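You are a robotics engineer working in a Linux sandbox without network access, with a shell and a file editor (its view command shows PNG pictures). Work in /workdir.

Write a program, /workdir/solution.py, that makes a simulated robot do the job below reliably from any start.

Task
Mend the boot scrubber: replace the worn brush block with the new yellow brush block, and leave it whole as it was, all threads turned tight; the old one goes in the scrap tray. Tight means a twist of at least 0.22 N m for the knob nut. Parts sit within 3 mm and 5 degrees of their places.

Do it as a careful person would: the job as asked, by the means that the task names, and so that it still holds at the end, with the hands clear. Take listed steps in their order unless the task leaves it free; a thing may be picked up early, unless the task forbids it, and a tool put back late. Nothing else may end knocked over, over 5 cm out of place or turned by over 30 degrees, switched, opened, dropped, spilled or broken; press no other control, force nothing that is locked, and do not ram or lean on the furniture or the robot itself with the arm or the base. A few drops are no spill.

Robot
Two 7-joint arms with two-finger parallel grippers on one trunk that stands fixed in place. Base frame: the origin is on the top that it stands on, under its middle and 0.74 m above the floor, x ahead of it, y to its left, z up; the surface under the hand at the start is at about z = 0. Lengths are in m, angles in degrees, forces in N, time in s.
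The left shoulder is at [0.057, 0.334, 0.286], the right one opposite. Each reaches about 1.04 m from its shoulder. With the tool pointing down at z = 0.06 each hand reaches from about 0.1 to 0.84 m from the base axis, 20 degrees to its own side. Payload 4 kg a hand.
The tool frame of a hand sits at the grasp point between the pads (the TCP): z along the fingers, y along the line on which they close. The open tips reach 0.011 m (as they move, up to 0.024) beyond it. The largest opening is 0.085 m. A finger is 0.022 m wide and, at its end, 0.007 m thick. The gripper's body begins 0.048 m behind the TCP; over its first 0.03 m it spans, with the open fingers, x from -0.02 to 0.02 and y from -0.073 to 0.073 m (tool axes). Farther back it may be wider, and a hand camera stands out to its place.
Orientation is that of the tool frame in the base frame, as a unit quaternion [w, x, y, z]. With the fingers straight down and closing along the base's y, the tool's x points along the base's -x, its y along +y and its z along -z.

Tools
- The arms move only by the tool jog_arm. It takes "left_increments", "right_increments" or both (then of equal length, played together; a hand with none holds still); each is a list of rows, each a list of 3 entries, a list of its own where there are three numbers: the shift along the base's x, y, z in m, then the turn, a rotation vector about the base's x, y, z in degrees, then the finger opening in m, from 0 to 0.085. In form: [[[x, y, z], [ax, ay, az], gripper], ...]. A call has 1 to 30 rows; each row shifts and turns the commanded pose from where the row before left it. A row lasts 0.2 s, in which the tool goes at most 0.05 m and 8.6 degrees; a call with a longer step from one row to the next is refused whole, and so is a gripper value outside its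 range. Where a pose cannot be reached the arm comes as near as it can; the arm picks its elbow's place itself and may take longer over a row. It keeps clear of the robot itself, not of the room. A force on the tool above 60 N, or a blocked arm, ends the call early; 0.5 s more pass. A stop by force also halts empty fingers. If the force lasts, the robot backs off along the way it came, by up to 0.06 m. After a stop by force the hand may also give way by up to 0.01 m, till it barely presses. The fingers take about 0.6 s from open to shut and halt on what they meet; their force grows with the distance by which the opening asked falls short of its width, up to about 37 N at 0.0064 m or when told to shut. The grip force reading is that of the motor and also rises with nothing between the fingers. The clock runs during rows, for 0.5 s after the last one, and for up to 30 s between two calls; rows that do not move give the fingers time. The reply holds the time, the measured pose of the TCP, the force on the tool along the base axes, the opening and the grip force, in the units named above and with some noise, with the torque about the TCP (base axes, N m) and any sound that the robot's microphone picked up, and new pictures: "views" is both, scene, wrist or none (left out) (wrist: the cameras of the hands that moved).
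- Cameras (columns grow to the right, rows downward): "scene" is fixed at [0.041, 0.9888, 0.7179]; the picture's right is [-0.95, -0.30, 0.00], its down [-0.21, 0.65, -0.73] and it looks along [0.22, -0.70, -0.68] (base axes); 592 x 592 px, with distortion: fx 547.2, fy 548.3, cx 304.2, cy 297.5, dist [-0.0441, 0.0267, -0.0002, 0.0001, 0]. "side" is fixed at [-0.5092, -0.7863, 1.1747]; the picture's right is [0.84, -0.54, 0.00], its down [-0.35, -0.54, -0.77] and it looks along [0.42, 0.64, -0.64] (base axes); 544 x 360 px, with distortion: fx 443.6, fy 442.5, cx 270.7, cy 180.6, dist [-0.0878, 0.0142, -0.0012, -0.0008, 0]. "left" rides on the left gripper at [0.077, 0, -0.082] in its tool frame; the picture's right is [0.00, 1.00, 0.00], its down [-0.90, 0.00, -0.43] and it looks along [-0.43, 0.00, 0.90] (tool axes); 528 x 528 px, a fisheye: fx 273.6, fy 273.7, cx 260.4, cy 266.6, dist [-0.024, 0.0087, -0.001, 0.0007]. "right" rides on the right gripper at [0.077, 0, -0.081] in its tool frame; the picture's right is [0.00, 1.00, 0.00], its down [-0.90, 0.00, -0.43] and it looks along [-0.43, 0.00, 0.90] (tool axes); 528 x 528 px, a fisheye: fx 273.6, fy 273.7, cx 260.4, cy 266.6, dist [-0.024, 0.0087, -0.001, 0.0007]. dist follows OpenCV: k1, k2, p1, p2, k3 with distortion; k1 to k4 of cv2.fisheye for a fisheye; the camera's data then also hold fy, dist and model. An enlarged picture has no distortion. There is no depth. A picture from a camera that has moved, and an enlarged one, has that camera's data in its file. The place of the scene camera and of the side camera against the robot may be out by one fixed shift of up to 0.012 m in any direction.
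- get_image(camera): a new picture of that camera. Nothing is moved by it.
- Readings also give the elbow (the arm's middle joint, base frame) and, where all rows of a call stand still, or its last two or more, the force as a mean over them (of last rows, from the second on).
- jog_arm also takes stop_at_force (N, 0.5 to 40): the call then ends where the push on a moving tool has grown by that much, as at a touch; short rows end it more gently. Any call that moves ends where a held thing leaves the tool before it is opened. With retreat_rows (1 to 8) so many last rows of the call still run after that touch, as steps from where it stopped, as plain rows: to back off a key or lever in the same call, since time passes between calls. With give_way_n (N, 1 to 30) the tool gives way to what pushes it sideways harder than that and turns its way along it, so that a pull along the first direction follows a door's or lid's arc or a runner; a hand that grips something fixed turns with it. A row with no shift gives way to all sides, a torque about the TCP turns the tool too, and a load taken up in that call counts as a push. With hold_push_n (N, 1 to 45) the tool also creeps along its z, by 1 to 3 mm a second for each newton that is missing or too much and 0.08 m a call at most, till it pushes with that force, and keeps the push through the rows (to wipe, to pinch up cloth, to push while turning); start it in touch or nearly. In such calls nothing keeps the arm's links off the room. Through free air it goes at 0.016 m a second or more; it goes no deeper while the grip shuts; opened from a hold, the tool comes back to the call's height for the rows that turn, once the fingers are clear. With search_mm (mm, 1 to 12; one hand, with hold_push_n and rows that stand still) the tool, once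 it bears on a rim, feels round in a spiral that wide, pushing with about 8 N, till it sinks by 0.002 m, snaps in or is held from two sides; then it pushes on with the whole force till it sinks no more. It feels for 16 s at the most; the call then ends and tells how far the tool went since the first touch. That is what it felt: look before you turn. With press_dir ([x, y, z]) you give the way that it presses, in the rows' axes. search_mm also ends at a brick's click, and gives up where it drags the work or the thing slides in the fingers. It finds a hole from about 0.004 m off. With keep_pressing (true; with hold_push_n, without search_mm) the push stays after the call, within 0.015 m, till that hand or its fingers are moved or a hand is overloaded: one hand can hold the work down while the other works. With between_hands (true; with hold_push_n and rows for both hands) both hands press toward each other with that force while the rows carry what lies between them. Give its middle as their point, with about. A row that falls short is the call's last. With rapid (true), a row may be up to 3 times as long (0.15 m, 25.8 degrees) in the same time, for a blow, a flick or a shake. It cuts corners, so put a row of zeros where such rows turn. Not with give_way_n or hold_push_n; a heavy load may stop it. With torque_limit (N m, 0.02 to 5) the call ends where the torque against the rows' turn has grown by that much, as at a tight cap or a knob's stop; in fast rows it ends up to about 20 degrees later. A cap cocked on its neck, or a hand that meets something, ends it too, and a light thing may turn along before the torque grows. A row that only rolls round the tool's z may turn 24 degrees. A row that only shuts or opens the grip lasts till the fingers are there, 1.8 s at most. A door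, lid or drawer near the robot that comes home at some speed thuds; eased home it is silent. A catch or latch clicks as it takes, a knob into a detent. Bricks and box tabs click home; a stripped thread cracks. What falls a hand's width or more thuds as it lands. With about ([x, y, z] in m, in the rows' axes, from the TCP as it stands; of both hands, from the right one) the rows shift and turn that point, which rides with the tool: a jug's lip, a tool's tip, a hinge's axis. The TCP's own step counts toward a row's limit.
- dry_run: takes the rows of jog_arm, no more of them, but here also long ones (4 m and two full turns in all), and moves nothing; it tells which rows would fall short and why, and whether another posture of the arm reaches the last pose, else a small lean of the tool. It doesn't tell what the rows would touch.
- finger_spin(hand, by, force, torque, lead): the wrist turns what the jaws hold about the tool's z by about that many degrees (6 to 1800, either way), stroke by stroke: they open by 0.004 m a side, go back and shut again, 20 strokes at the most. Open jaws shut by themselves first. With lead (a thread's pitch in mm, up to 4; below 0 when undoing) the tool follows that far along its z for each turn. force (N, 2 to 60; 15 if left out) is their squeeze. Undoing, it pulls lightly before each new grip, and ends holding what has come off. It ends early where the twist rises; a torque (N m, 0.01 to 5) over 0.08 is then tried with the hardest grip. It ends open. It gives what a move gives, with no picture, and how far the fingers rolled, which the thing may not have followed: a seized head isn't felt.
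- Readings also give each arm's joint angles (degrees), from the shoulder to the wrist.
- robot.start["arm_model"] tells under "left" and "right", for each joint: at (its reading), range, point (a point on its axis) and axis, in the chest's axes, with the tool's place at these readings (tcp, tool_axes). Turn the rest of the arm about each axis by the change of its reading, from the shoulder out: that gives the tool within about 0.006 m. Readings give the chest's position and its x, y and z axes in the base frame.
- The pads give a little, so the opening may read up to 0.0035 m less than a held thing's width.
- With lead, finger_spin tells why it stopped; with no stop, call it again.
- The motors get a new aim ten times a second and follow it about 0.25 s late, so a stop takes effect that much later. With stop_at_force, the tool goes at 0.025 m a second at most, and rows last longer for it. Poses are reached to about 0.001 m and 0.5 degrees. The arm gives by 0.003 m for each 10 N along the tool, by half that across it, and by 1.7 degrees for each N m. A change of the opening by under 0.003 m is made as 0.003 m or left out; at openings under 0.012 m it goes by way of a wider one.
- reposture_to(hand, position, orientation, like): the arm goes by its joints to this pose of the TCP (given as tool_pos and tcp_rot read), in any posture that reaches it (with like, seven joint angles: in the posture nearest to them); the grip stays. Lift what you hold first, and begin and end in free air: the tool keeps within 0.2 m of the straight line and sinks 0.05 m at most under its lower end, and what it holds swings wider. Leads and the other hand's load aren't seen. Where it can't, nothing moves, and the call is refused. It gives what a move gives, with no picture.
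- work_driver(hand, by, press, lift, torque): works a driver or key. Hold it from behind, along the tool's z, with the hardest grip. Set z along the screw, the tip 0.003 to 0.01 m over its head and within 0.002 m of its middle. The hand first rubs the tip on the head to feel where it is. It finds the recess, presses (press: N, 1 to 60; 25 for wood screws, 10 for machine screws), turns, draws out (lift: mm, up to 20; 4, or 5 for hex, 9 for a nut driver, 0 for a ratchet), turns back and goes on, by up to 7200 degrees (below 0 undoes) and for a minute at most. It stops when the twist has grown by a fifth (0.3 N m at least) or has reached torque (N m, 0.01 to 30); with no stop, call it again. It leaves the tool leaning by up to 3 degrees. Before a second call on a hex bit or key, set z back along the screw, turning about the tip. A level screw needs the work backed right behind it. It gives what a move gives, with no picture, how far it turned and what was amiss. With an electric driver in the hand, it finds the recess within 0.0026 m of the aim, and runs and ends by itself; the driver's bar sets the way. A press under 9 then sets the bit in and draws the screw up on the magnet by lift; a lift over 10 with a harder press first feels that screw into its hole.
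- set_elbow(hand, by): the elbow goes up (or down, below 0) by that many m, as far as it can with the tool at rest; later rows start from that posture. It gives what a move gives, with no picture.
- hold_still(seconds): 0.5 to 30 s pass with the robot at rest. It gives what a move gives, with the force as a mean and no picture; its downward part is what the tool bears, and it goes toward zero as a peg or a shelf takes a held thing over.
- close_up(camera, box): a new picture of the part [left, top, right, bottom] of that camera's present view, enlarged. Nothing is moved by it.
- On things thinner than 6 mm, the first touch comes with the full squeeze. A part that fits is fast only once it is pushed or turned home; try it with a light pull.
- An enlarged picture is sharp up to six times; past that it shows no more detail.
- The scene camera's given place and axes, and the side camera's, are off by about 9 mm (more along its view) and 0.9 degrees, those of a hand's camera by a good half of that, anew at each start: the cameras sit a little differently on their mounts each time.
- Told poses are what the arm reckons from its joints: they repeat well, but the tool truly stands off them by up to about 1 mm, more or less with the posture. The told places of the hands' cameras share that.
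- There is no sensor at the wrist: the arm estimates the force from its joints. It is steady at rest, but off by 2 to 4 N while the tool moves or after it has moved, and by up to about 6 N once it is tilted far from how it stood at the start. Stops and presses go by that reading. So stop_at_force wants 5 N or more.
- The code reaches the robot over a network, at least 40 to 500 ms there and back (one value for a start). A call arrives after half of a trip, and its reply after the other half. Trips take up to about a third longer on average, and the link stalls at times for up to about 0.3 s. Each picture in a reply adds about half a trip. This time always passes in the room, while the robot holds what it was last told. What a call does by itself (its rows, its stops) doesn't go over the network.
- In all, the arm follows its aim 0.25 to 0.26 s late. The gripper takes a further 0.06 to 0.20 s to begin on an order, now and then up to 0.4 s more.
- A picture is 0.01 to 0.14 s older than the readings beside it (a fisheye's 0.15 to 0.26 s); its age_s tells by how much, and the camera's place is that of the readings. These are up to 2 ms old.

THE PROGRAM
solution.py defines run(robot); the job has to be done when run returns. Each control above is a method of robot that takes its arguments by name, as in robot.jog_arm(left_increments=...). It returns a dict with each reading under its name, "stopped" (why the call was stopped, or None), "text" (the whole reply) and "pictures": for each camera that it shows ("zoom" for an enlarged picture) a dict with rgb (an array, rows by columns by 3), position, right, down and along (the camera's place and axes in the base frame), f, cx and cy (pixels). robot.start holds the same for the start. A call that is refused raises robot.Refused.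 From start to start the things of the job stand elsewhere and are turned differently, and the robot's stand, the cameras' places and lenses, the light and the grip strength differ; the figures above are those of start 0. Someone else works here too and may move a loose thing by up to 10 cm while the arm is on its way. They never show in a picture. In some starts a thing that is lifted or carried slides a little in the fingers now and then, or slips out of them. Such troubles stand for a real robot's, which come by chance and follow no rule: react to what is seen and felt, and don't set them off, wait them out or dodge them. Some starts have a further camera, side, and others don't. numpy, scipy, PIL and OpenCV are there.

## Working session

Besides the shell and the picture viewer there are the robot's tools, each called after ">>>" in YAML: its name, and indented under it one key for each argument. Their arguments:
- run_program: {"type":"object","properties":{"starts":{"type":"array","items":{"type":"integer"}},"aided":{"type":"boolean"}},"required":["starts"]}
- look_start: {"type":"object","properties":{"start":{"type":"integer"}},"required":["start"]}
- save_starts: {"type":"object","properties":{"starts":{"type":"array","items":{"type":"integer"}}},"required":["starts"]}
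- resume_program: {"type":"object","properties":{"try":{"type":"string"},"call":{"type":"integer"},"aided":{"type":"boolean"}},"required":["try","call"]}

Start 0 reads:
time_s: 0.0
left_tool_pos: [0.4294, 0.6505, 0.2556]
left_tcp_rot: [0.001, 0.0, 1.0, 0.001]
left_contact_force: [0.2, -0.2, 0.3]
left_torque: [0.02, 0.02, 0.0]
left_grip_width: 0.0851
left_grip_force: 0.0
left_joint angles: [-35.4, 26.7, 9.0, 81.4, -4.2, 72.2, -135.3]
left_elbow: [0.2121, 0.444, 0.6611]
right_tool_pos: [0.3759, 0.0069, 0.3147]
right_tcp_rot: [0.0, 0.0, 1.0, 0.0]
right_contact_force: [0.0, 0.0, 0.0]
right_torque: [-0.02, 0.01, -0.01]
right_grip_width: 0.0851
right_grip_force: 0.0
right_joint angles: [47.3, 21.2, 0.9, 78.7, -0.3, 80.1, 133.6]
right_elbow: [0.1669, -0.2218, 0.678]
chest position: [-0.0, 0.0001, 0.2858]
chest axes: [[1.0, 0.0, 0.0], [0.0, 1.0, 0.0], [0.0, 0.0, 1.0]]
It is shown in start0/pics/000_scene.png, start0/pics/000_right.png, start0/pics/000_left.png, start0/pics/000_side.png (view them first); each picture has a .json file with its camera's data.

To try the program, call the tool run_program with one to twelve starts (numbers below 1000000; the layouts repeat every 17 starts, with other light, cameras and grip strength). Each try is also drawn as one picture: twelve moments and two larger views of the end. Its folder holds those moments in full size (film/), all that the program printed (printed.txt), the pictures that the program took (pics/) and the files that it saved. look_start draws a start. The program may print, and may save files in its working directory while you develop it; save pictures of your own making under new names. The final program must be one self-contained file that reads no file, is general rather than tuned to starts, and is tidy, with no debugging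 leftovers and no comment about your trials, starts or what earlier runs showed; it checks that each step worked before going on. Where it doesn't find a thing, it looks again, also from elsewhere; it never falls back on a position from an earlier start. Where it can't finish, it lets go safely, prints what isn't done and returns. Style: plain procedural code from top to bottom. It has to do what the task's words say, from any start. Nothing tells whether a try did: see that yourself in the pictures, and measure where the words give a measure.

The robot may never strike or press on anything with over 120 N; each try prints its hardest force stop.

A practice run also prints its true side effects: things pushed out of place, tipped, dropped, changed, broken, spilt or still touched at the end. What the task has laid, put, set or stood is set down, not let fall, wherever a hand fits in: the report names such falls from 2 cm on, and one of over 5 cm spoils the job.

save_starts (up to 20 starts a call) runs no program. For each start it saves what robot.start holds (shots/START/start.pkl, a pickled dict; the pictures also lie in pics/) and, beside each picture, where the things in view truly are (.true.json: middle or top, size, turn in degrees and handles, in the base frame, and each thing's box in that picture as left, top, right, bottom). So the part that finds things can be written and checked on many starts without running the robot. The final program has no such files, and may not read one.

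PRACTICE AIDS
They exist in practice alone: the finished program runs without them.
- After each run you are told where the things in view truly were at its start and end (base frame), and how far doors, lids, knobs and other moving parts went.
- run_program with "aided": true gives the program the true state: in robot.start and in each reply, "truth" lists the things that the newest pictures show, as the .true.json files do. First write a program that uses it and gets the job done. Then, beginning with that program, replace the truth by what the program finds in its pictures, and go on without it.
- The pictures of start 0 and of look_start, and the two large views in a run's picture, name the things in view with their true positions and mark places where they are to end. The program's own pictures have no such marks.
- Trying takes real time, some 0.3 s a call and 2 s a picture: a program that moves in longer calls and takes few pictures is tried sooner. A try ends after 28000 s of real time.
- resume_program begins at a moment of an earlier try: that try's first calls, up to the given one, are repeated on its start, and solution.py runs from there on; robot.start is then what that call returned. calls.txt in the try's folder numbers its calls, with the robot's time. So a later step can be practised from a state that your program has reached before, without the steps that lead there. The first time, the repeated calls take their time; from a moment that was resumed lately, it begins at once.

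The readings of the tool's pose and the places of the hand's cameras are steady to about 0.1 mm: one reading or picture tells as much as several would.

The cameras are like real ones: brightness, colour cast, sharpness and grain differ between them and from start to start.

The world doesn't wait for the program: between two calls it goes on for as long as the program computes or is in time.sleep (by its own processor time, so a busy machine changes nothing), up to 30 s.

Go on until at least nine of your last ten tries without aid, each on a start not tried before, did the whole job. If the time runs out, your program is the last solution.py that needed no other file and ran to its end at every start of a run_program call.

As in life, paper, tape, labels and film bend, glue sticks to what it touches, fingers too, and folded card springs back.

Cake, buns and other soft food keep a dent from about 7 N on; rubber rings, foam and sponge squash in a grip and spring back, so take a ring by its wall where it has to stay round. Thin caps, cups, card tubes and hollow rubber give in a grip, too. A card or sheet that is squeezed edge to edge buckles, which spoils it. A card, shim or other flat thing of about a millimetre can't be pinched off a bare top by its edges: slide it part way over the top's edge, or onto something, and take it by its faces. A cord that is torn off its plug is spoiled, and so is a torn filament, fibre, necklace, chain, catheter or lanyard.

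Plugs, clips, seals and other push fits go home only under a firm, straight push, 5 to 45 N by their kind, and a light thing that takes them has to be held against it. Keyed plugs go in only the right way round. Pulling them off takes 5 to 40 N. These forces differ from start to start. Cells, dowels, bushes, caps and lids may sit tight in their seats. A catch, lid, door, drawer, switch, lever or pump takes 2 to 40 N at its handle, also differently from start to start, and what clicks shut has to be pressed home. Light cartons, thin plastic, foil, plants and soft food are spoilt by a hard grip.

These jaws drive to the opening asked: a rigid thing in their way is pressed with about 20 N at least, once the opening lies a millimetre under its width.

```bash
cd /workdir; ls -R . | head -50; cat start0/pics/*.json | head -200
```

```text
.:
pics
start0

./pics:

./start0:
pics

./start0/pics:
000_left.json
000_left.png
000_right.json
000_right.png
000_scene.json
000_scene.png
000_side.json
000_side.png
{"position": [0.3507, 0.6505, 0.3376], "right": [0.0012, 1.0, 0.0007], "down": [0.902, -0.0013, 0.4318], "along": [0.4318, 0.0, -0.902], "f": 273.6, "cx": 260.4, "cy": 266.6, "fy": 273.7, "dist": [-0.024, 0.0087, -0.001, 0.0007], "model": "fisheye", "age_s": 0.185}{"position": [0.3, 0.007, 0.3976], "right": [0.0001, 1.0, -0.0008], "down": [0.9023, 0.0002, 0.4311], "along": [0.4311, -0.0008, -0.9023], "f": 273.6, "cx": 260.4, "cy": 266.6, "fy": 273.7, "dist": [-0.024, 0.0087, -0.001, 0.0007], "model": "fisheye", "age_s": 0.186}{"position": [0.041, 0.9888, 0.7179], "right": [-0.9529, -0.3033, 0.0], "down": [-0.2072, 0.651, -0.7303], "along": [0.2215, -0.6959, -0.6832], "f": 547.2, "cx": 304.2, "cy": 297.5, "fy": 548.3, "dist": [-0.0441, 0.0267, -0.0002, 0.0001, 0], "model": "radial",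 "age_s": 0.046}{"position": [-0.5092, -0.7863, 1.1747], "right": [0.84, -0.5426, 0.0], "down": [-0.3481, -0.539, -0.767], "along": [0.4161, 0.6443, -0.6417], "f": 443.6, "cx": 270.7, "cy": 180.6, "fy": 442.5, "dist": [-0.0878, 0.0142, -0.0012, -0.0008, 0], "model": "radial", "age_s": 0.094}
```

View /workdir/start0/pics/000_scene.png

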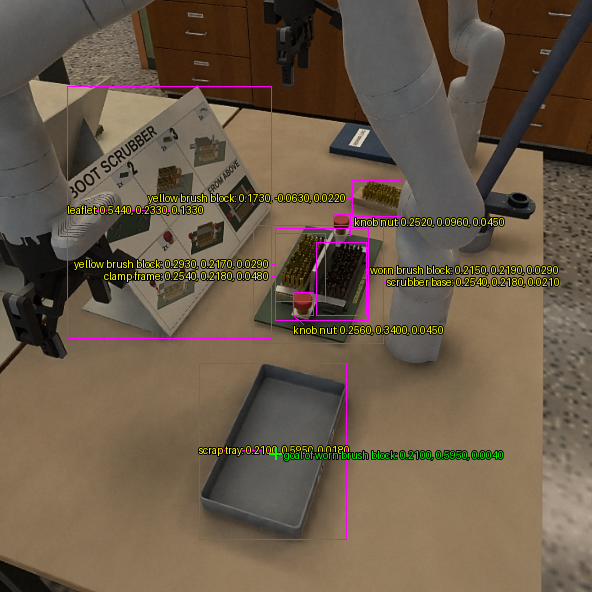

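View /workdir/start0/pics/000_right.png

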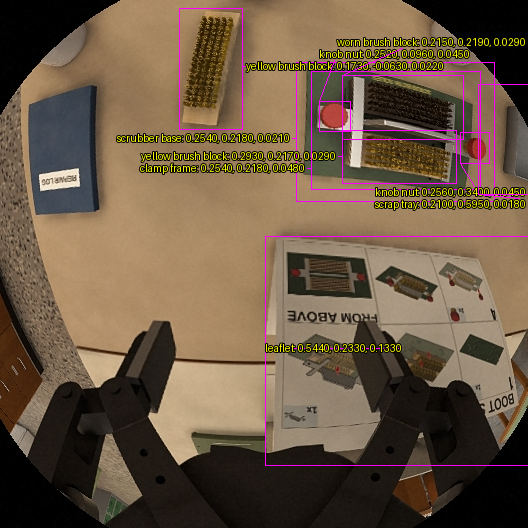

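View /workdir/start0/pics/000_left.png

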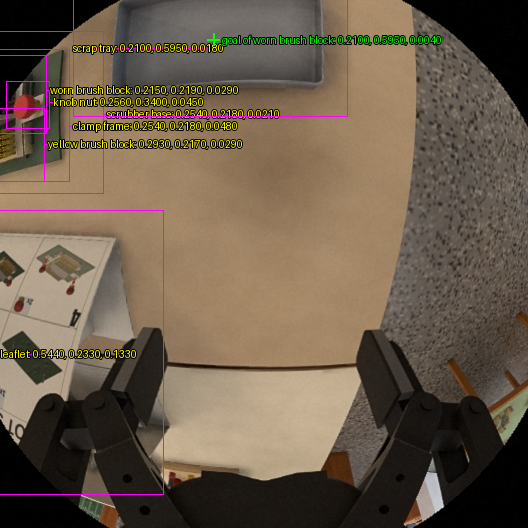

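View /workdir/start0/pics/000_side.png

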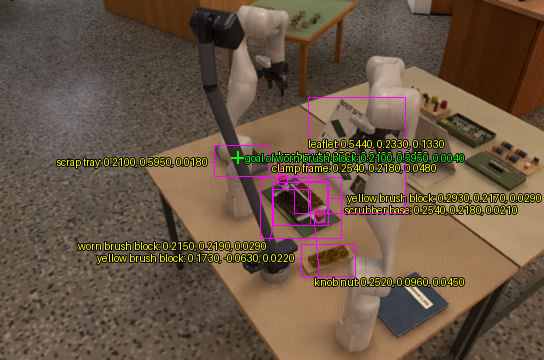

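>>> save_starts:
  starts: [0,1,2,3,4,5,6,7,8,9,10,11,12,13,14,15,16]

```text
shots/0: start.pkl, pics/000_scene.true.json, pics/000_right.true.json, pics/000_left.true.json, pics/000_side.true.json
shots/1: start.pkl, pics/000_scene.true.json, pics/000_right.true.json, pics/000_left.true.json, pics/000_side.true.json
shots/2: start.pkl, pics/000_scene.true.json, pics/000_right.true.json, pics/000_left.true.json, pics/000_side.true.json
shots/3: start.pkl, pics/000_scene.true.json, pics/000_right.true.json, pics/000_left.true.json, pics/000_side.true.json
shots/4: start.pkl, pics/000_scene.true.json, pics/000_right.true.json, pics/000_left.true.json, pics/000_side.true.json
shots/5: start.pkl, pics/000_scene.true.json, pics/000_right.true.json, pics/000_left.true.json, pics/000_side.true.json
shots/6: start.pkl, pics/000_scene.true.json, pics/000_right.true.json, pics/000_left.true.json, pics/000_side.true.json
shots/7: start.pkl, pics/000_scene.true.json, pics/000_right.true.json, pics/000_left.true.json, pics/000_side.true.json
shots/8: start.pkl, pics/000_scene.true.json, pics/000_right.true.json, pics/000_left.true.json, pics/000_side.true.json
shots/9: start.pkl, pics/000_scene.true.json, pics/000_right.true.json, pics/000_left.true.json, pics/000_side.true.json
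shots/10: start.pkl, pics/000_scene.true.json, pics/000_right.true.json, pics/000_left.true.json, pics/000_side.true.json
shots/11: start.pkl, pics/000_scene.true.json, pics/000_right.true.json, pics/000_left.true.json, pics/000_side.true.json
shots/12: start.pkl, pics/000_scene.true.json, pics/000_right.true.json, pics/000_left.true.json, pics/000_side.true.json
shots/13: start.pkl, pics/000_scene.true.json, pics/000_right.true.json, pics/000_left.true.json, pics/000_side.true.json
shots/14: start.pkl, pics/000_scene.true.json, pics/000_right.true.json, pics/000_left.true.json, pics/000_side.true.json
shots/15: start.pkl, pics/000_scene.true.json, pics/000_right.true.json, pics/000_left.true.json, pics/000_side.true.json
shots/16: start.pkl, pics/000_scene.true.json, pics/000_right.true.json, pics/000_left.true.json, pics/000_side.true.json
```

```bash
cd /workdir; ls shots/0 shots/0/pics; cat shots/0/pics/000_scene.true.json; python3 -c "
import pickle
s=pickle.load(open('shots/0/start.pkl','rb'))
for k,v in s.items():
    if k=='pictures':
        for c,p in v.items(): print(c,{a:(b if a!='rgb' else b.shape) for a,b in p.items()})
    else: print(k,v)
"; nproc; free -g; python3 -c "import cv2,scipy,numpy;print(cv2.__version__,scipy.__version__,numpy.__version__)"; pip list 2>/dev/null
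```

```text
shots/0:
pics
start.pkl

shots/0/pics:
000_left.json
000_left.png
000_left.true.json
000_right.json
000_right.png
000_right.true.json
000_scene.json
000_scene.png
000_scene.true.json
000_side.json
000_side.png
000_side.true.json
{"time_s": 0.0, "things": [{"name": "scrubber base", "centre": [0.254, 0.218, 0.021], "size": [0.3, 0.17, 0.041], "yaw": -91.0, "tilt": 0, "foot_top_z": [0.0, 0.041], "box": [253, 225, 383, 343]}, {"name": "yellow brush block", "centre": [0.293, 0.217, 0.029], "size": [0.18, 0.05, 0.044], "yaw": -91.0, "tilt": 0, "foot_top_z": [0.007, 0.051], "box": [275, 233, 325, 301]}, {"name": "yellow brush block", "centre": [0.173, -0.063, 0.022], "size": [0.18, 0.05, 0.044], "yaw": -10.0, "tilt": 0, "foot_top_z": [0.0, 0.044], "box": [352, 180, 401, 216]}, {"name": "clamp frame", "centre": [0.254, 0.218, 0.048], "size": [0.276, 0.132, 0.046], "yaw": -91.0, "tilt": 0, "foot_top_z": [0.025, 0.071], "box": [275, 228, 368, 320]}, {"name": "knob nut", "centre": [0.256, 0.34, 0.045], "size": [0.033, 0.033, 0.032], "yaw": -91.0, "tilt": 0, "foot_top_z": [0.029, 0.061], "box": [293, 292, 313, 315]}, {"name": "knob nut", "centre": [0.252, 0.096, 0.045], "size": [0.033, 0.033, 0.032], "yaw": -91.0, "tilt": 0, "foot_top_z": [0.029, 0.061], "box": [333, 214, 350, 235]}, {"name": "worn brush block", "centre": [0.215, 0.219, 0.029], "size": [0.18, 0.05, 0.044], "yaw": -91.0, "tilt": 0, "foot_top_z": [0.007, 0.051], "box": [316, 242, 366, 315]}, {"name": "scrap tray", "top": [0.21, 0.595, 0.004], "size": [0.234, 0.134], "yaw": -90.0}, {"name": "scrap tray", "centre": [0.21, 0.595, 0.018], "size": [0.24, 0.14, 0.035], "yaw": -90.0, "tilt": 0, "foot_top_z": [0.0, 0.035], "box": [199, 363, 346, 539]}, {"name": "leaflet", "centre": [0.544, 0.233, 0.133], "size":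 [0.42, 0.193, 0.265], "yaw": -94.0, "tilt": 0, "foot_top_z": [0.0, 0.265], "box": [67, 86, 271, 338]}]}stopped None
text time_s: 0.0
left_tool_pos: [0.4294, 0.6505, 0.2556]
left_tcp_rot: [0.001, 0.0, 1.0, 0.001]
left_contact_force: [0.2, -0.2, 0.3]
left_torque: [0.02, 0.02, 0.0]
left_grip_width: 0.0851
left_grip_force: 0.0
left_joint angles: [-35.4, 26.7, 9.0, 81.4, -4.2, 72.2, -135.3]
left_elbow: [0.2121, 0.444, 0.6611]
right_tool_pos: [0.3759, 0.0069, 0.3147]
right_tcp_rot: [0.0, 0.0, 1.0, 0.0]
right_contact_force: [0.0, 0.0, 0.0]
right_torque: [-0.02, 0.01, -0.01]
right_grip_width: 0.0851
right_grip_force: 0.0
right_joint angles: [47.3, 21.2, 0.9, 78.7, -0.3, 80.1, 133.6]
right_elbow: [0.1669, -0.2218, 0.678]
chest position: [-0.0, 0.0001, 0.2858]
chest axes: [[1.0, 0.0, 0.0], [0.0, 1.0, 0.0], [0.0, 0.0, 1.0]]
time_s 0.0
left_tool_pos [0.4294, 0.6505, 0.2556]
left_tcp_rot [0.001, 0.0, 1.0, 0.001]
left_contact_force [0.2, -0.2, 0.3]
left_torque [0.02, 0.02, 0.0]
left_grip_width 0.0851
left_grip_force 0.0
left_joint angles [-35.4, 26.7, 9.0, 81.4, -4.2, 72.2, -135.3]
left_elbow [0.2121, 0.444, 0.6611]
right_tool_pos [0.3759, 0.0069, 0.3147]
right_tcp_rot [0.0, 0.0, 1.0, 0.0]
right_contact_force [0.0, 0.0, 0.0]
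right_torque [-0.02, 0.01, -0.01]
right_grip_width 0.0851
right_grip_force 0.0
right_joint angles [47.3, 21.2, 0.9, 78.7, -0.3, 80.1, 133.6]
right_elbow [0.1669, -0.2218, 0.678]
chest position [-0.0, 0.0001, 0.2858]
chest axes [[1.0, 0.0, 0.0], [0.0, 1.0, 0.0], [0.0, 0.0, 1.0]]
scene {'position': array([0.041 , 0.9888, 0.7179]), 'right': array([-0.9529, -0.3033,  0.    ]), 'down': array([-0.2072,  0.651 , -0.7303]), 'along': array([ 0.2215, -0.6959, -0.6832]), 'f': 547.2, 'cx': 304.2, 'cy': 297.5, 'fy': 548.3, 'dist': array([-0.0441,  0.0267, -0.0002,  0.0001,  0.    ]), 'model': 'radial', 'age_s': 0.046, 'rgb': (592, 592, 3)}
right {'position': array([0.3   , 0.007 , 0.3976]), 'right': array([ 1.e-04,  1.e+00, -8.e-04]), 'down': array([9.023e-01, 2.000e-04, 4.311e-01]), 'along': array([ 4.311e-01, -8.000e-04, -9.023e-01]), 'f': 273.6, 'cx': 260.4, 'cy': 266.6, 'fy': 273.7, 'dist': array([-0.024 ,  0.0087, -0.001 ,  0.0007]), 'model': 'fisheye', 'age_s': 0.186, 'rgb': (528, 528, 3)}
left {'position': array([0.3507, 0.6505, 0.3376]), 'right': array([1.2e-03, 1.0e+00, 7.0e-04]), 'down': array([ 0.902 , -0.0013,  0.4318]), 'along': array([ 0.4318,  0.    , -0.902 ]), 'f': 273.6, 'cx': 260.4, 'cy': 266.6, 'fy': 273.7, 'dist': array([-0.024 ,  0.0087, -0.001 ,  0.0007]), 'model': 'fisheye', 'age_s': 0.185, 'rgb': (528, 528, 3)}
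side {'position': array([-0.5092, -0.7863,  1.1747]), 'right': array([ 0.84  , -0.5426,  0.    ]), 'down': array([-0.3481, -0.539 , -0.767 ]), 'along': array([ 0.4161,  0.6443, -0.6417]), 'f': 443.6, 'cx': 270.7, 'cy': 180.6, 'fy': 442.5, 'dist': array([-0.0878,  0.0142, -0.0012, -0.0008,  0.    ]), 'model': 'radial', 'age_s': 0.094, 'rgb': (360, 544, 3)}
arm_model {'left': {'at': [-35.36, 26.69, 9.02, 81.38, -4.22, 72.17, -135.26], 'range': [[-175.0, 175.0], [-126.0, 126.0], [-175.0, 175.0], [2.0, 145.0], [-175.0, 175.0], [-117.0, 117.0], [-175.0, 175.0]], 'point': [[0.06, 0.33, -0.1283], [0.0569, 0.3344, 0.0], [0.1303, 0.3943, 0.188], [0.2117, 0.4443, 0.3755], [0.3572, 0.5794, 0.3116], [0.429, 0.6503, 0.2793], [0.4292, 0.6504, 0.1118]], 'axis': [[0.0, 0.0, -1.0], [-0.5787, 0.8156, 0.0], [0.3663, 0.2599, 0.8934], [-0.6857, 0.7245, 0.0704], [0.6768, 0.6702, -0.3046], [-0.7035, 0.7107, 0.0003], [0.0009, 0.0014, -1.0]], 'slides': [False, False, False, False, False, False, False], 'tcp': [0.4294, 0.6506, -0.0302], 'tool_axes': [[-1.0, 0.0005, -0.0009], [0.0005, 1.0, 0.0014], [0.0009, 0.0014, -1.0]]}, 'right': {'at': [47.26, 21.17, 0.88, 78.71, -0.3, 80.12, 133.64], 'range': [[-175.0, 175.0], [-126.0, 126.0], [-175.0, 175.0], [2.0, 145.0], [-175.0, 175.0], [-117.0, 117.0], [-175.0, 175.0]], 'point': [[0.06, -0.33, -0.1283], [0.0639, -0.3336, 0.0], [0.1202, -0.2822, 0.1962], [0.1671, -0.222, 0.3924], [0.3042, -0.0689, 0.3566], [0.376, 0.0068, 0.3384], [0.3759, 0.0068, 0.1709]], 'axis': [[0.0, 0.0, 1.0], [-0.7344, 0.6787, 0.0], [-0.2451, -0.2652, -0.9325], [-0.7247, 0.6891, -0.0055], [-0.6796, -0.7133, 0.1716], [-0.7241, 0.6897, -0.0003], [-0.0002, 0.0003, 1.0]], 'slides': [False, False, False, False, False, False, False], 'tcp': [0.3759, 0.0068, 0.0289], 'tool_axes': [[-1.0,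 -0.0005, -0.0002], [-0.0005, 1.0, -0.0003], [0.0002, -0.0003, -1.0]]}}
2
               total        used        free      shared  buff/cache   available
Mem:               3           0           3           0           0           3
Swap:              0           0           0
4.12.0 1.16.1 2.3.5
```

```bash
cd /workdir; mkdir -p tools view; cat > tools/lay.py <<'E'
import json,pickle,glob,sys
import numpy as np
from PIL import Image
def truth(s):
    T=[]
    for f in glob.glob(f'shots/{s}/pics/*.true.json'):
        for t in json.load(open(f))['things']:
            t=dict(t);t.pop('box',None)
            if t not in T: T.append(t)
    return T
if __name__=='__main__':
  for s in map(int,sys.argv[1:]):
    st=pickle.load(open(f'shots/{s}/start.pkl','rb'))
    print('==',s,list(st['pictures']),st['left_tool_pos'],st['right_tool_pos'],st['chest position'],st['pictures']['scene']['position'], st['arm_model']['left']['point'][0],st['arm_model']['right']['point'][0])
    for t in sorted(truth(s),key=lambda t:t['name']):
        if 'centre' in t: print('  ',t['name'],t['centre'],t['size'],t['yaw'],t['foot_top_z'])
E
python3 tools/lay.py $(seq 0 16)
python3 -c "
from PIL import Image
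for k,r in enumerate([range(0,9),range(9,17)]):
    im=Image.new('RGB',(592*3,592*3))
    for i,s in enumerate(r):
        im.paste(Image.open(f'shots/{s}/pics/000_scene.png'),(592*(i%3),592*(i//3)))
    im.save(f'view/scenes{k}.png')
"
```

```text
== 0 ['scene', 'right', 'left', 'side'] [0.4294, 0.6505, 0.2556] [0.3759, 0.0069, 0.3147] [-0.0, 0.0001, 0.2858] [0.041  0.9888 0.7179] [0.06, 0.33, -0.1283] [0.06, -0.33, -0.1283]
   clamp frame [0.254, 0.218, 0.048] [0.276, 0.132, 0.046] -91.0 [0.025, 0.071]
   knob nut [0.256, 0.34, 0.045] [0.033, 0.033, 0.032] -91.0 [0.029, 0.061]
   knob nut [0.252, 0.096, 0.045] [0.033, 0.033, 0.032] -91.0 [0.029, 0.061]
   leaflet [0.544, 0.233, 0.133] [0.42, 0.193, 0.265] -94.0 [0.0, 0.265]
   scrap tray [0.21, 0.595, 0.018] [0.24, 0.14, 0.035] -90.0 [0.0, 0.035]
   scrubber base [0.254, 0.218, 0.021] [0.3, 0.17, 0.041] -91.0 [0.0, 0.041]
   worn brush block [0.215, 0.219, 0.029] [0.18, 0.05, 0.044] -91.0 [0.007, 0.051]
   yellow brush block [0.293, 0.217, 0.029] [0.18, 0.05, 0.044] -91.0 [0.007, 0.051]
   yellow brush block [0.173, -0.063, 0.022] [0.18, 0.05, 0.044] -10.0 [0.0, 0.044]
== 1 ['scene', 'right', 'left', 'side'] [0.4376, 0.3222, 0.2959] [0.3607, -0.105, 0.3539] [0.0, 0.0001, 0.2857] [1.137  0.4626 0.6349] [0.06, 0.33, -0.1283] [0.06, -0.33, -0.1283]
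   clamp frame [0.361, 0.063, 0.048] [0.276, 0.132, 0.046] 167.0 [0.025, 0.071]
   knob nut [0.479, 0.035, 0.045] [0.033, 0.033, 0.032] 167.0 [0.029, 0.061]
   knob nut [0.242, 0.091, 0.045] [0.033, 0.033, 0.032] 167.0 [0.029, 0.061]
   leaflet [0.368, -0.216, 0.133] [0.42, 0.193, 0.265] 169.0 [0.0, 0.265]
   scrubber base [0.361, 0.063, 0.021] [0.3, 0.17, 0.041] 167.0 [0.0, 0.041]
   worn brush block [0.37, 0.101, 0.029] [0.18, 0.05, 0.044] 167.0 [0.007, 0.051]
   yellow brush block [0.352, 0.026, 0.029] [0.18, 0.05, 0.044] 167.0 [0.007, 0.051]
   yellow brush block [0.058, 0.153, 0.022] [0.18, 0.05, 0.044] 94.0 [0.0, 0.044]
== 2 ['scene', 'right', 'left', 'side'] [0.4145, 0.4598, 0.3403] [0.376, 0.0156, 0.2646] [-0.0, 0.0002, 0.286] [-0.3959  1.3861  1.3052] [0.06, 0.33, -0.1283] [0.06, -0.33, -0.1283]
   clamp frame [0.292, 0.323, 0.048] [0.276, 0.132, 0.046] -114.0 [0.025, 0.071]
   knob nut [0.342, 0.435, 0.045] [0.033, 0.033, 0.032] -114.0 [0.029, 0.061]
   knob nut [0.242, 0.212, 0.045] [0.033, 0.033, 0.032] -114.0 [0.029, 0.061]
   leaflet [0.612, 0.243, 0.133] [0.42, 0.193, 0.265] -87.0 [0.0, 0.265]
   repair log book [0.32, -0.285, 0.009] [0.15, 0.21, 0.018] -93.0 [0.0, 0.018]
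   scrap tray [0.26, 0.645, 0.018] [0.24, 0.14, 0.035] -90.0 [0.0, 0.035]
   scrubber base [0.292, 0.323, 0.021] [0.3, 0.17, 0.041] -114.0 [0.0, 0.041]
   worn brush block [0.256, 0.339, 0.029] [0.18, 0.05, 0.044] -114.0 [0.007, 0.051]
   yellow brush block [0.327, 0.307, 0.029] [0.18, 0.05, 0.044] -114.0 [0.007, 0.051]
   yellow brush block [0.175, -0.046, 0.022] [0.18, 0.05, 0.044] 147.0 [0.0, 0.044]
== 3 ['scene', 'right', 'left', 'side'] [0.4579, 0.5925, 0.2753] [0.3716, 0.0558, 0.2985] [-0.0, -0.0, 0.2859] [-0.0109  0.9886  0.6799] [0.06, 0.33, -0.1283] [0.06, -0.33, -0.1283]
   clamp frame [0.259, 0.257, 0.048] [0.276, 0.132, 0.046] -108.0 [0.025, 0.071]
   knob nut [0.296, 0.373, 0.045] [0.033, 0.033, 0.032] -108.0 [0.029, 0.061]
   knob nut [0.221, 0.141, 0.045] [0.033, 0.033, 0.032] -108.0 [0.029, 0.061]
   leaflet [0.58, 0.323, 0.133] [0.42, 0.193, 0.265] -85.0 [0.0, 0.265]
   scrap tray [0.26, 0.595, 0.018] [0.24, 0.14, 0.035] -90.0 [0.0, 0.035]
   scrubber base [0.259, 0.257, 0.021] [0.3, 0.17, 0.041] -108.0 [0.0, 0.041]
   worn brush block [0.222, 0.269, 0.029] [0.18, 0.05, 0.044] -108.0 [0.007, 0.051]
   yellow brush block [0.296, 0.245, 0.029] [0.18, 0.05, 0.044] -108.0 [0.007, 0.051]
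   yellow brush block [0.257, -0.105, 0.022] [0.18, 0.05, 0.044] 90.0 [0.0, 0.044]
== 4 ['scene', 'right', 'left', 'side'] [0.364, 0.0957, 0.3534] [0.4864, -0.2423, 0.3122] [-0.0, 0.0001, 0.2858] [0.8282 0.6212 0.6159] [0.06, 0.33, -0.1283] [0.06, -0.33, -0.1283]
   clamp frame [0.308, -0.101, 0.048] [0.276, 0.132, 0.046] -149.0 [0.025, 0.071]
   knob nut [0.413, -0.038, 0.045] [0.033, 0.033, 0.032] -149.0 [0.029, 0.061]
   knob nut [0.203, -0.164, 0.045] [0.033, 0.033, 0.032] -149.0 [0.029, 0.061]
   leaflet [0.628, 0.012, 0.133] [0.42, 0.193, 0.265] -89.0 [0.0, 0.265]
   scrap tray [0.31, 0.345, 0.018] [0.24, 0.14, 0.035] -90.0 [0.0, 0.035]
   scrubber base [0.308, -0.101, 0.021] [0.3, 0.17, 0.041] -149.0 [0.0, 0.041]
   worn brush block [0.288, -0.068, 0.029] [0.18, 0.05, 0.044] -149.0 [0.007, 0.051]
   yellow brush block [0.328, -0.134, 0.029] [0.18, 0.05, 0.044] -149.0 [0.007, 0.051]
   yellow brush block [0.37, -0.357, 0.022] [0.18, 0.05, 0.044] -134.0 [0.0, 0.044]
== 5 ['scene', 'right', 'left', 'side'] [0.4208, 0.3438, 0.3163] [0.4567, -0.0535, 0.2587] [0.0001, 0.0001, 0.2858] [1.286  0.6336 0.9691] [0.06, 0.33, -0.1283] [0.06, -0.33, -0.1283]
   clamp frame [0.452, 0.074, 0.048] [0.276, 0.132, 0.046] 175.0 [0.025, 0.071]
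   knob nut [0.573, 0.063, 0.045] [0.033, 0.033, 0.032] 175.0 [0.029, 0.061]
   knob nut [0.33, 0.084, 0.045] [0.033, 0.033, 0.032] 175.0 [0.029, 0.061]
   leaflet [0.372, -0.17, 0.133] [0.42, 0.193, 0.265] 180.0 [0.0, 0.265]
   scrap tray [0.745, 0.09, 0.018] [0.24, 0.14, 0.035] 180.0 [0.0, 0.035]
   scrubber base [0.452, 0.074, 0.021] [0.3, 0.17, 0.041] 175.0 [0.0, 0.041]
   worn brush block [0.455, 0.113, 0.029] [0.18, 0.05, 0.044] 175.0 [0.007, 0.051]
   yellow brush block [0.448, 0.035, 0.029] [0.18, 0.05, 0.044] 175.0 [0.007, 0.051]
   yellow brush block [0.12, 0.125, 0.022] [0.18, 0.05, 0.044] -129.0 [0.0, 0.044]
== 6 ['scene', 'right', 'left', 'side'] [0.5064, 0.3515, 0.3224] [0.4535, -0.0766, 0.3418] [-0.0001, -0.0001, 0.2857] [ 0.6052 -0.6121  0.7421] [0.06, 0.33, -0.1283] [0.06, -0.33, -0.1283]
   clamp frame [0.188, 0.032, 0.048] [0.276, 0.132, 0.046] -91.0 [0.025, 0.071]
   knob nut [0.19, 0.154, 0.045] [0.033, 0.033, 0.032] -91.0 [0.029, 0.061]
   knob nut [0.187, -0.09, 0.045] [0.033, 0.033, 0.032] -91.0 [0.029, 0.061]
   leaflet [0.596, -0.115, 0.133] [0.42, 0.193, 0.265] -92.0 [0.0, 0.265]
   scrap tray [0.26, 0.395, 0.018] [0.24, 0.14, 0.035] -90.0 [0.0, 0.035]
   scrubber base [0.188, 0.032, 0.021] [0.3, 0.17, 0.041] -91.0 [0.0, 0.041]
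   worn brush block [0.149, 0.032, 0.029] [0.18, 0.05, 0.044] -91.0 [0.007, 0.051]
   yellow brush block [0.227, 0.031, 0.029] [0.18, 0.05, 0.044] -91.0 [0.007, 0.051]
   yellow brush block [0.36, -0.361, 0.022] [0.18, 0.05, 0.044] 149.0 [0.0, 0.044]
== 7 ['scene', 'right', 'left', 'side'] [0.4571, 0.0495, 0.2607] [0.5242, -0.482, 0.3034] [-0.0001, -0.0001, 0.2859] [-0.3098  0.457   0.7695] [0.06, 0.33, -0.1283] [0.06, -0.33, -0.1283]
   clamp frame [0.192, -0.09, 0.048] [0.276, 0.132, 0.046] -101.0 [0.025, 0.071]
   knob nut [0.215, 0.029, 0.045] [0.033, 0.033, 0.032] -101.0 [0.029, 0.061]
   knob nut [0.168, -0.21, 0.045] [0.033, 0.033, 0.032] -101.0 [0.029, 0.061]
   leaflet [0.52, -0.062, 0.133] [0.42, 0.193, 0.265] -83.0 [0.0, 0.265]
   repair log book [0.27, -0.685, 0.009] [0.15, 0.21, 0.018] -93.0 [0.0, 0.018]
   scrap tray [0.21, 0.245, 0.018] [0.24, 0.14, 0.035] -90.0 [0.0, 0.035]
   scrubber base [0.192, -0.09, 0.021] [0.3, 0.17, 0.041] -101.0 [0.0, 0.041]
   worn brush block [0.153, -0.083, 0.029] [0.18, 0.05, 0.044] -101.0 [0.007, 0.051]
   yellow brush block [0.23, -0.098, 0.029] [0.18, 0.05, 0.044] -101.0 [0.007, 0.051]
   yellow brush block [0.253, -0.403, 0.022] [0.18, 0.05, 0.044] -17.0 [0.0, 0.044]
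== 8 ['scene', 'right', 'left', 'side'] [0.5378, 0.0791, 0.2958] [0.429, -0.3339, 0.3124] [0.0001, 0.0001, 0.2857] [-0.2729  0.7789  1.0253] [0.06, 0.33, -0.1283] [0.06, -0.33, -0.1283]
   clamp frame [0.184, -0.064, 0.048] [0.276, 0.132, 0.046] -74.0 [0.025, 0.071]
   knob nut [0.151, 0.053, 0.045] [0.033, 0.033, 0.032] -74.0 [0.029, 0.061]
   knob nut [0.218, -0.181, 0.045] [0.033, 0.033, 0.032] -74.0 [0.029, 0.061]
   leaflet [0.555, -0.201, 0.133] [0.42, 0.193, 0.265] -94.0 [0.0, 0.265]
   leaflet [0.886, -0.07, 0.133] [0.42, 0.193, 0.265] 90.0 [0.0, 0.265]
   repair log book [0.32, -0.635, 0.009] [0.15, 0.21, 0.018] -93.0 [0.0, 0.018]
   scrubber base [0.184, -0.064, 0.021] [0.3, 0.17, 0.041] -74.0 [0.0, 0.041]
   worn brush block [0.147, -0.075, 0.029] [0.18, 0.05, 0.044] -74.0 [0.007, 0.051]
   yellow brush block [0.222, -0.053, 0.029] [0.18, 0.05, 0.044] -74.0 [0.007, 0.051]
   yellow brush block [0.219, -0.405, 0.022] [0.18, 0.05, 0.044] -141.0 [0.0, 0.044]
== 9 ['scene', 'right', 'left', 'side'] [0.4695, 0.4149, 0.2957] [0.3741, -0.0353, 0.3274] [-0.0, 0.0, 0.2858] [1.0144 0.4521 0.8168] [0.06, 0.33, -0.1283] [0.06, -0.33, -0.1283]
   clamp frame [0.368, 0.143, 0.048] [0.276, 0.132, 0.046] 140.0 [0.025, 0.071]
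   knob nut [0.461, 0.064, 0.045] [0.033, 0.033, 0.032] 140.0 [0.029, 0.061]
   knob nut [0.275, 0.222, 0.045] [0.033, 0.033, 0.032] 140.0 [0.029, 0.061]
   leaflet [0.481, -0.232, 0.133] [0.42, 0.193, 0.265] -166.0 [0.0, 0.265]
   scrubber base [0.368, 0.143, 0.021] [0.3, 0.17, 0.041] 140.0 [0.0, 0.041]
   worn brush block [0.394, 0.173, 0.029] [0.18, 0.05, 0.044] 140.0 [0.007, 0.051]
   yellow brush block [0.343, 0.113, 0.029] [0.18, 0.05, 0.044] 140.0 [0.007, 0.051]
   yellow brush block [0.103, 0.126, 0.022] [0.18, 0.05, 0.044] -71.0 [0.0, 0.044]
== 10 ['scene', 'right', 'left', 'side'] [0.365, 0.0905, 0.3349] [0.4061, -0.3619, 0.322] [-0.0, -0.0, 0.2857] [-0.3621  0.3475  0.7591] [0.06, 0.33, -0.1283] [0.06, -0.33, -0.1283]
   clamp frame [0.214, -0.097, 0.048] [0.276, 0.132, 0.046] -83.0 [0.025, 0.071]
   knob nut [0.199, 0.024, 0.045] [0.033, 0.033, 0.032] -83.0 [0.029, 0.061]
   knob nut [0.229, -0.218, 0.045] [0.033, 0.033, 0.032] -83.0 [0.029, 0.061]
   leaflet [0.575, 0.023, 0.133] [0.42, 0.193, 0.265] -72.0 [0.0, 0.265]
   repair log book [0.32, -0.635, 0.009] [0.15, 0.21, 0.018] -93.0 [0.0, 0.018]
   scrap tray [0.26, 0.295, 0.018] [0.24, 0.14, 0.035] -90.0 [0.0, 0.035]
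   scrubber base [0.214, -0.097, 0.021] [0.3, 0.17, 0.041] -83.0 [0.0, 0.041]
   worn brush block [0.176, -0.101, 0.029] [0.18, 0.05, 0.044] -83.0 [0.007, 0.051]
   yellow brush block [0.253, -0.092, 0.029] [0.18, 0.05, 0.044] -83.0 [0.007, 0.051]
   yellow brush block [0.264, -0.368, 0.022] [0.18, 0.05, 0.044] 149.0 [0.0, 0.044]
== 11 ['scene', 'right', 'left', 'side'] [0.4279, 0.5196, 0.2709] [0.3724, 0.0531, 0.3081] [-0.0001, -0.0, 0.2857] [-0.1154 -0.3858  0.7413] [0.06, 0.33, -0.1283] [0.06, -0.33, -0.1283]
   clamp frame [0.256, 0.32, 0.048] [0.276, 0.132, 0.046] -66.0 [0.025, 0.071]
   knob nut [0.207, 0.432, 0.045] [0.033, 0.033, 0.032] -66.0 [0.029, 0.061]
   knob nut [0.304, 0.208, 0.045] [0.033, 0.033, 0.032] -66.0 [0.029, 0.061]
   leaflet [0.541, 0.361, 0.133] [0.42, 0.193, 0.265] -88.0 [0.0, 0.265]
   scrap tray [0.31, 0.645, 0.018] [0.24, 0.14, 0.035] -90.0 [0.0, 0.035]
   scrubber base [0.256, 0.32, 0.021] [0.3, 0.17, 0.041] -66.0 [0.0, 0.041]
   worn brush block [0.22, 0.304, 0.029] [0.18, 0.05, 0.044] -66.0 [0.007, 0.051]
   yellow brush block [0.292, 0.335, 0.029] [0.18, 0.05, 0.044] -66.0 [0.007, 0.051]
   yellow brush block [0.126, -0.016, 0.022] [0.18, 0.05, 0.044] 71.0 [0.0, 0.044]
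== 12 ['scene', 'right', 'left', 'side'] [0.4464, 0.3103, 0.2805] [0.4501, -0.0935, 0.3166] [0.0, 0.0001, 0.2858] [-0.0077  0.3693  0.8507] [0.06, 0.33, -0.1283] [0.06, -0.33, -0.1283]
   clamp frame [0.431, 0.115, 0.048] [0.276, 0.132, 0.046] 121.0 [0.025, 0.071]
   knob nut [0.494, 0.01, 0.045] [0.033, 0.033, 0.032] 121.0 [0.029, 0.061]
   knob nut [0.368, 0.219, 0.045] [0.033, 0.033, 0.032] 121.0 [0.029, 0.061]
   leaflet [0.489, -0.215, 0.133] [0.42, 0.193, 0.265] -180.0 [0.0, 0.265]
   scrubber base [0.431, 0.115, 0.021] [0.3, 0.17, 0.041] 121.0 [0.0, 0.041]
   worn brush block [0.465, 0.135, 0.029] [0.18, 0.05, 0.044] 121.0 [0.007, 0.051]
   yellow brush block [0.398, 0.095, 0.029] [0.18, 0.05, 0.044] 121.0 [0.007, 0.051]
   yellow brush block [0.123, -0.07, 0.022] [0.18, 0.05, 0.044] 101.0 [0.0, 0.044]
== 13 ['scene', 'right', 'left', 'side'] [0.4807, 0.3519, 0.2704] [0.3758, -0.0168, 0.3429] [-0.0, -0.0001, 0.2858] [1.0421 0.5831 0.6523] [0.06, 0.33, -0.1283] [0.06, -0.33, -0.1283]
   clamp frame [0.403, 0.169, 0.048] [0.276, 0.132, 0.046] 169.0 [0.025, 0.071]
   knob nut [0.523, 0.147, 0.045] [0.033, 0.033, 0.032] 169.0 [0.029, 0.061]
   knob nut [0.283, 0.192, 0.045] [0.033, 0.033, 0.032] 169.0 [0.029, 0.061]
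   leaflet [0.479, -0.23, 0.133] [0.42, 0.193, 0.265] -165.0 [0.0, 0.265]
   scrubber base [0.403, 0.169, 0.021] [0.3, 0.17, 0.041] 169.0 [0.0, 0.041]
   worn brush block [0.41, 0.208, 0.029] [0.18, 0.05, 0.044] 169.0 [0.007, 0.051]
   yellow brush block [0.396, 0.131, 0.029] [0.18, 0.05, 0.044] 169.0 [0.007, 0.051]
   yellow brush block [0.11, -0.036, 0.022] [0.18, 0.05, 0.044] -73.0 [0.0, 0.044]
== 14 ['scene', 'right', 'left', 'side'] [0.4723, 0.5433, 0.252] [0.3695, 0.07, 0.3528] [-0.0001, -0.0001, 0.286] [0.333  0.7431 0.9417] [0.06, 0.33, -0.1283] [0.06, -0.33, -0.1283]
   clamp frame [0.211, 0.129, 0.048] [0.276, 0.132, 0.046] -97.0 [0.025, 0.071]
   knob nut [0.227, 0.25, 0.045] [0.033, 0.033, 0.032] -97.0 [0.029, 0.061]
   knob nut [0.196, 0.008, 0.045] [0.033, 0.033, 0.032] -97.0 [0.029, 0.061]
   leaflet [0.505, 0.24, 0.133] [0.42, 0.193, 0.265] -78.0 [0.0, 0.265]
   scrap tray [0.21, 0.545, 0.018] [0.24, 0.14, 0.035] -90.0 [0.0, 0.035]
   scrubber base [0.211, 0.129, 0.021] [0.3, 0.17, 0.041] -97.0 [0.0, 0.041]
   worn brush block [0.173, 0.134, 0.029] [0.18, 0.05, 0.044] -97.0 [0.007, 0.051]
   yellow brush block [0.25, 0.124, 0.029] [0.18, 0.05, 0.044] -97.0 [0.007, 0.051]
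   yellow brush block [0.169, -0.142, 0.022] [0.18, 0.05, 0.044] 40.0 [0.0, 0.044]
== 15 ['scene', 'right', 'left', 'side'] [0.4204, 0.4424, 0.2712] [0.3755, 0.0177, 0.3244] [0.0001, 0.0001, 0.2858] [-0.0554 -0.342   0.7003] [0.06, 0.33, -0.1283] [0.06, -0.33, -0.1283]
   clamp frame [0.236, 0.276, 0.048] [0.276, 0.132, 0.046] -89.0 [0.025, 0.071]
   knob nut [0.233, 0.398, 0.045] [0.033, 0.033, 0.032] -89.0 [0.029, 0.061]
   knob nut [0.239, 0.154, 0.045] [0.033, 0.033, 0.032] -89.0 [0.029, 0.061]
   leaflet [0.512, 0.256, 0.133] [0.42, 0.193, 0.265] -76.0 [0.0, 0.265]
   repair log book [0.27, -0.285, 0.009] [0.15, 0.21, 0.018] -93.0 [0.0, 0.018]
   scrap tray [0.21, 0.645, 0.018] [0.24, 0.14, 0.035] -90.0 [0.0, 0.035]
   scrubber base [0.236, 0.276, 0.021] [0.3, 0.17, 0.041] -89.0 [0.0, 0.041]
   worn brush block [0.197, 0.275, 0.029] [0.18, 0.05, 0.044] -89.0 [0.007, 0.051]
   yellow brush block [0.275, 0.277, 0.029] [0.18, 0.05, 0.044] -89.0 [0.007, 0.051]
   yellow brush block [0.21, 0.004, 0.022] [0.18, 0.05, 0.044] 158.0 [0.0, 0.044]
== 16 ['scene', 'right', 'left', 'side'] [0.4371, 0.1448, 0.3308] [0.4876, -0.2395, 0.3266] [0.0, 0.0, 0.2859] [-0.1064  0.533   0.8373] [0.06, 0.33, -0.1283] [0.06, -0.33, -0.1283]
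   clamp frame [0.231, -0.023, 0.048] [0.276, 0.132, 0.046] -43.0 [0.025, 0.071]
   knob nut [0.142, 0.06, 0.045] [0.033, 0.033, 0.032] -43.0 [0.029, 0.061]
   knob nut [0.32, -0.107, 0.045] [0.033, 0.033, 0.032] -43.0 [0.029, 0.061]
   leaflet [0.578, -0.152, 0.133] [0.42, 0.193, 0.265] -85.0 [0.0, 0.265]
   scrap tray [0.26, 0.295, 0.018] [0.24, 0.14, 0.035] -90.0 [0.0, 0.035]
   scrubber base [0.231, -0.023, 0.021] [0.3, 0.17, 0.041] -43.0 [0.0, 0.041]
   worn brush block [0.204, -0.052, 0.029] [0.18, 0.05, 0.044] -43.0 [0.007, 0.051]
   yellow brush block [0.258, 0.005, 0.029] [0.18, 0.05, 0.044] -43.0 [0.007, 0.051]
   yellow brush block [0.226, -0.301, 0.022] [0.18, 0.05, 0.044] 131.0 [0.0, 0.044]
```

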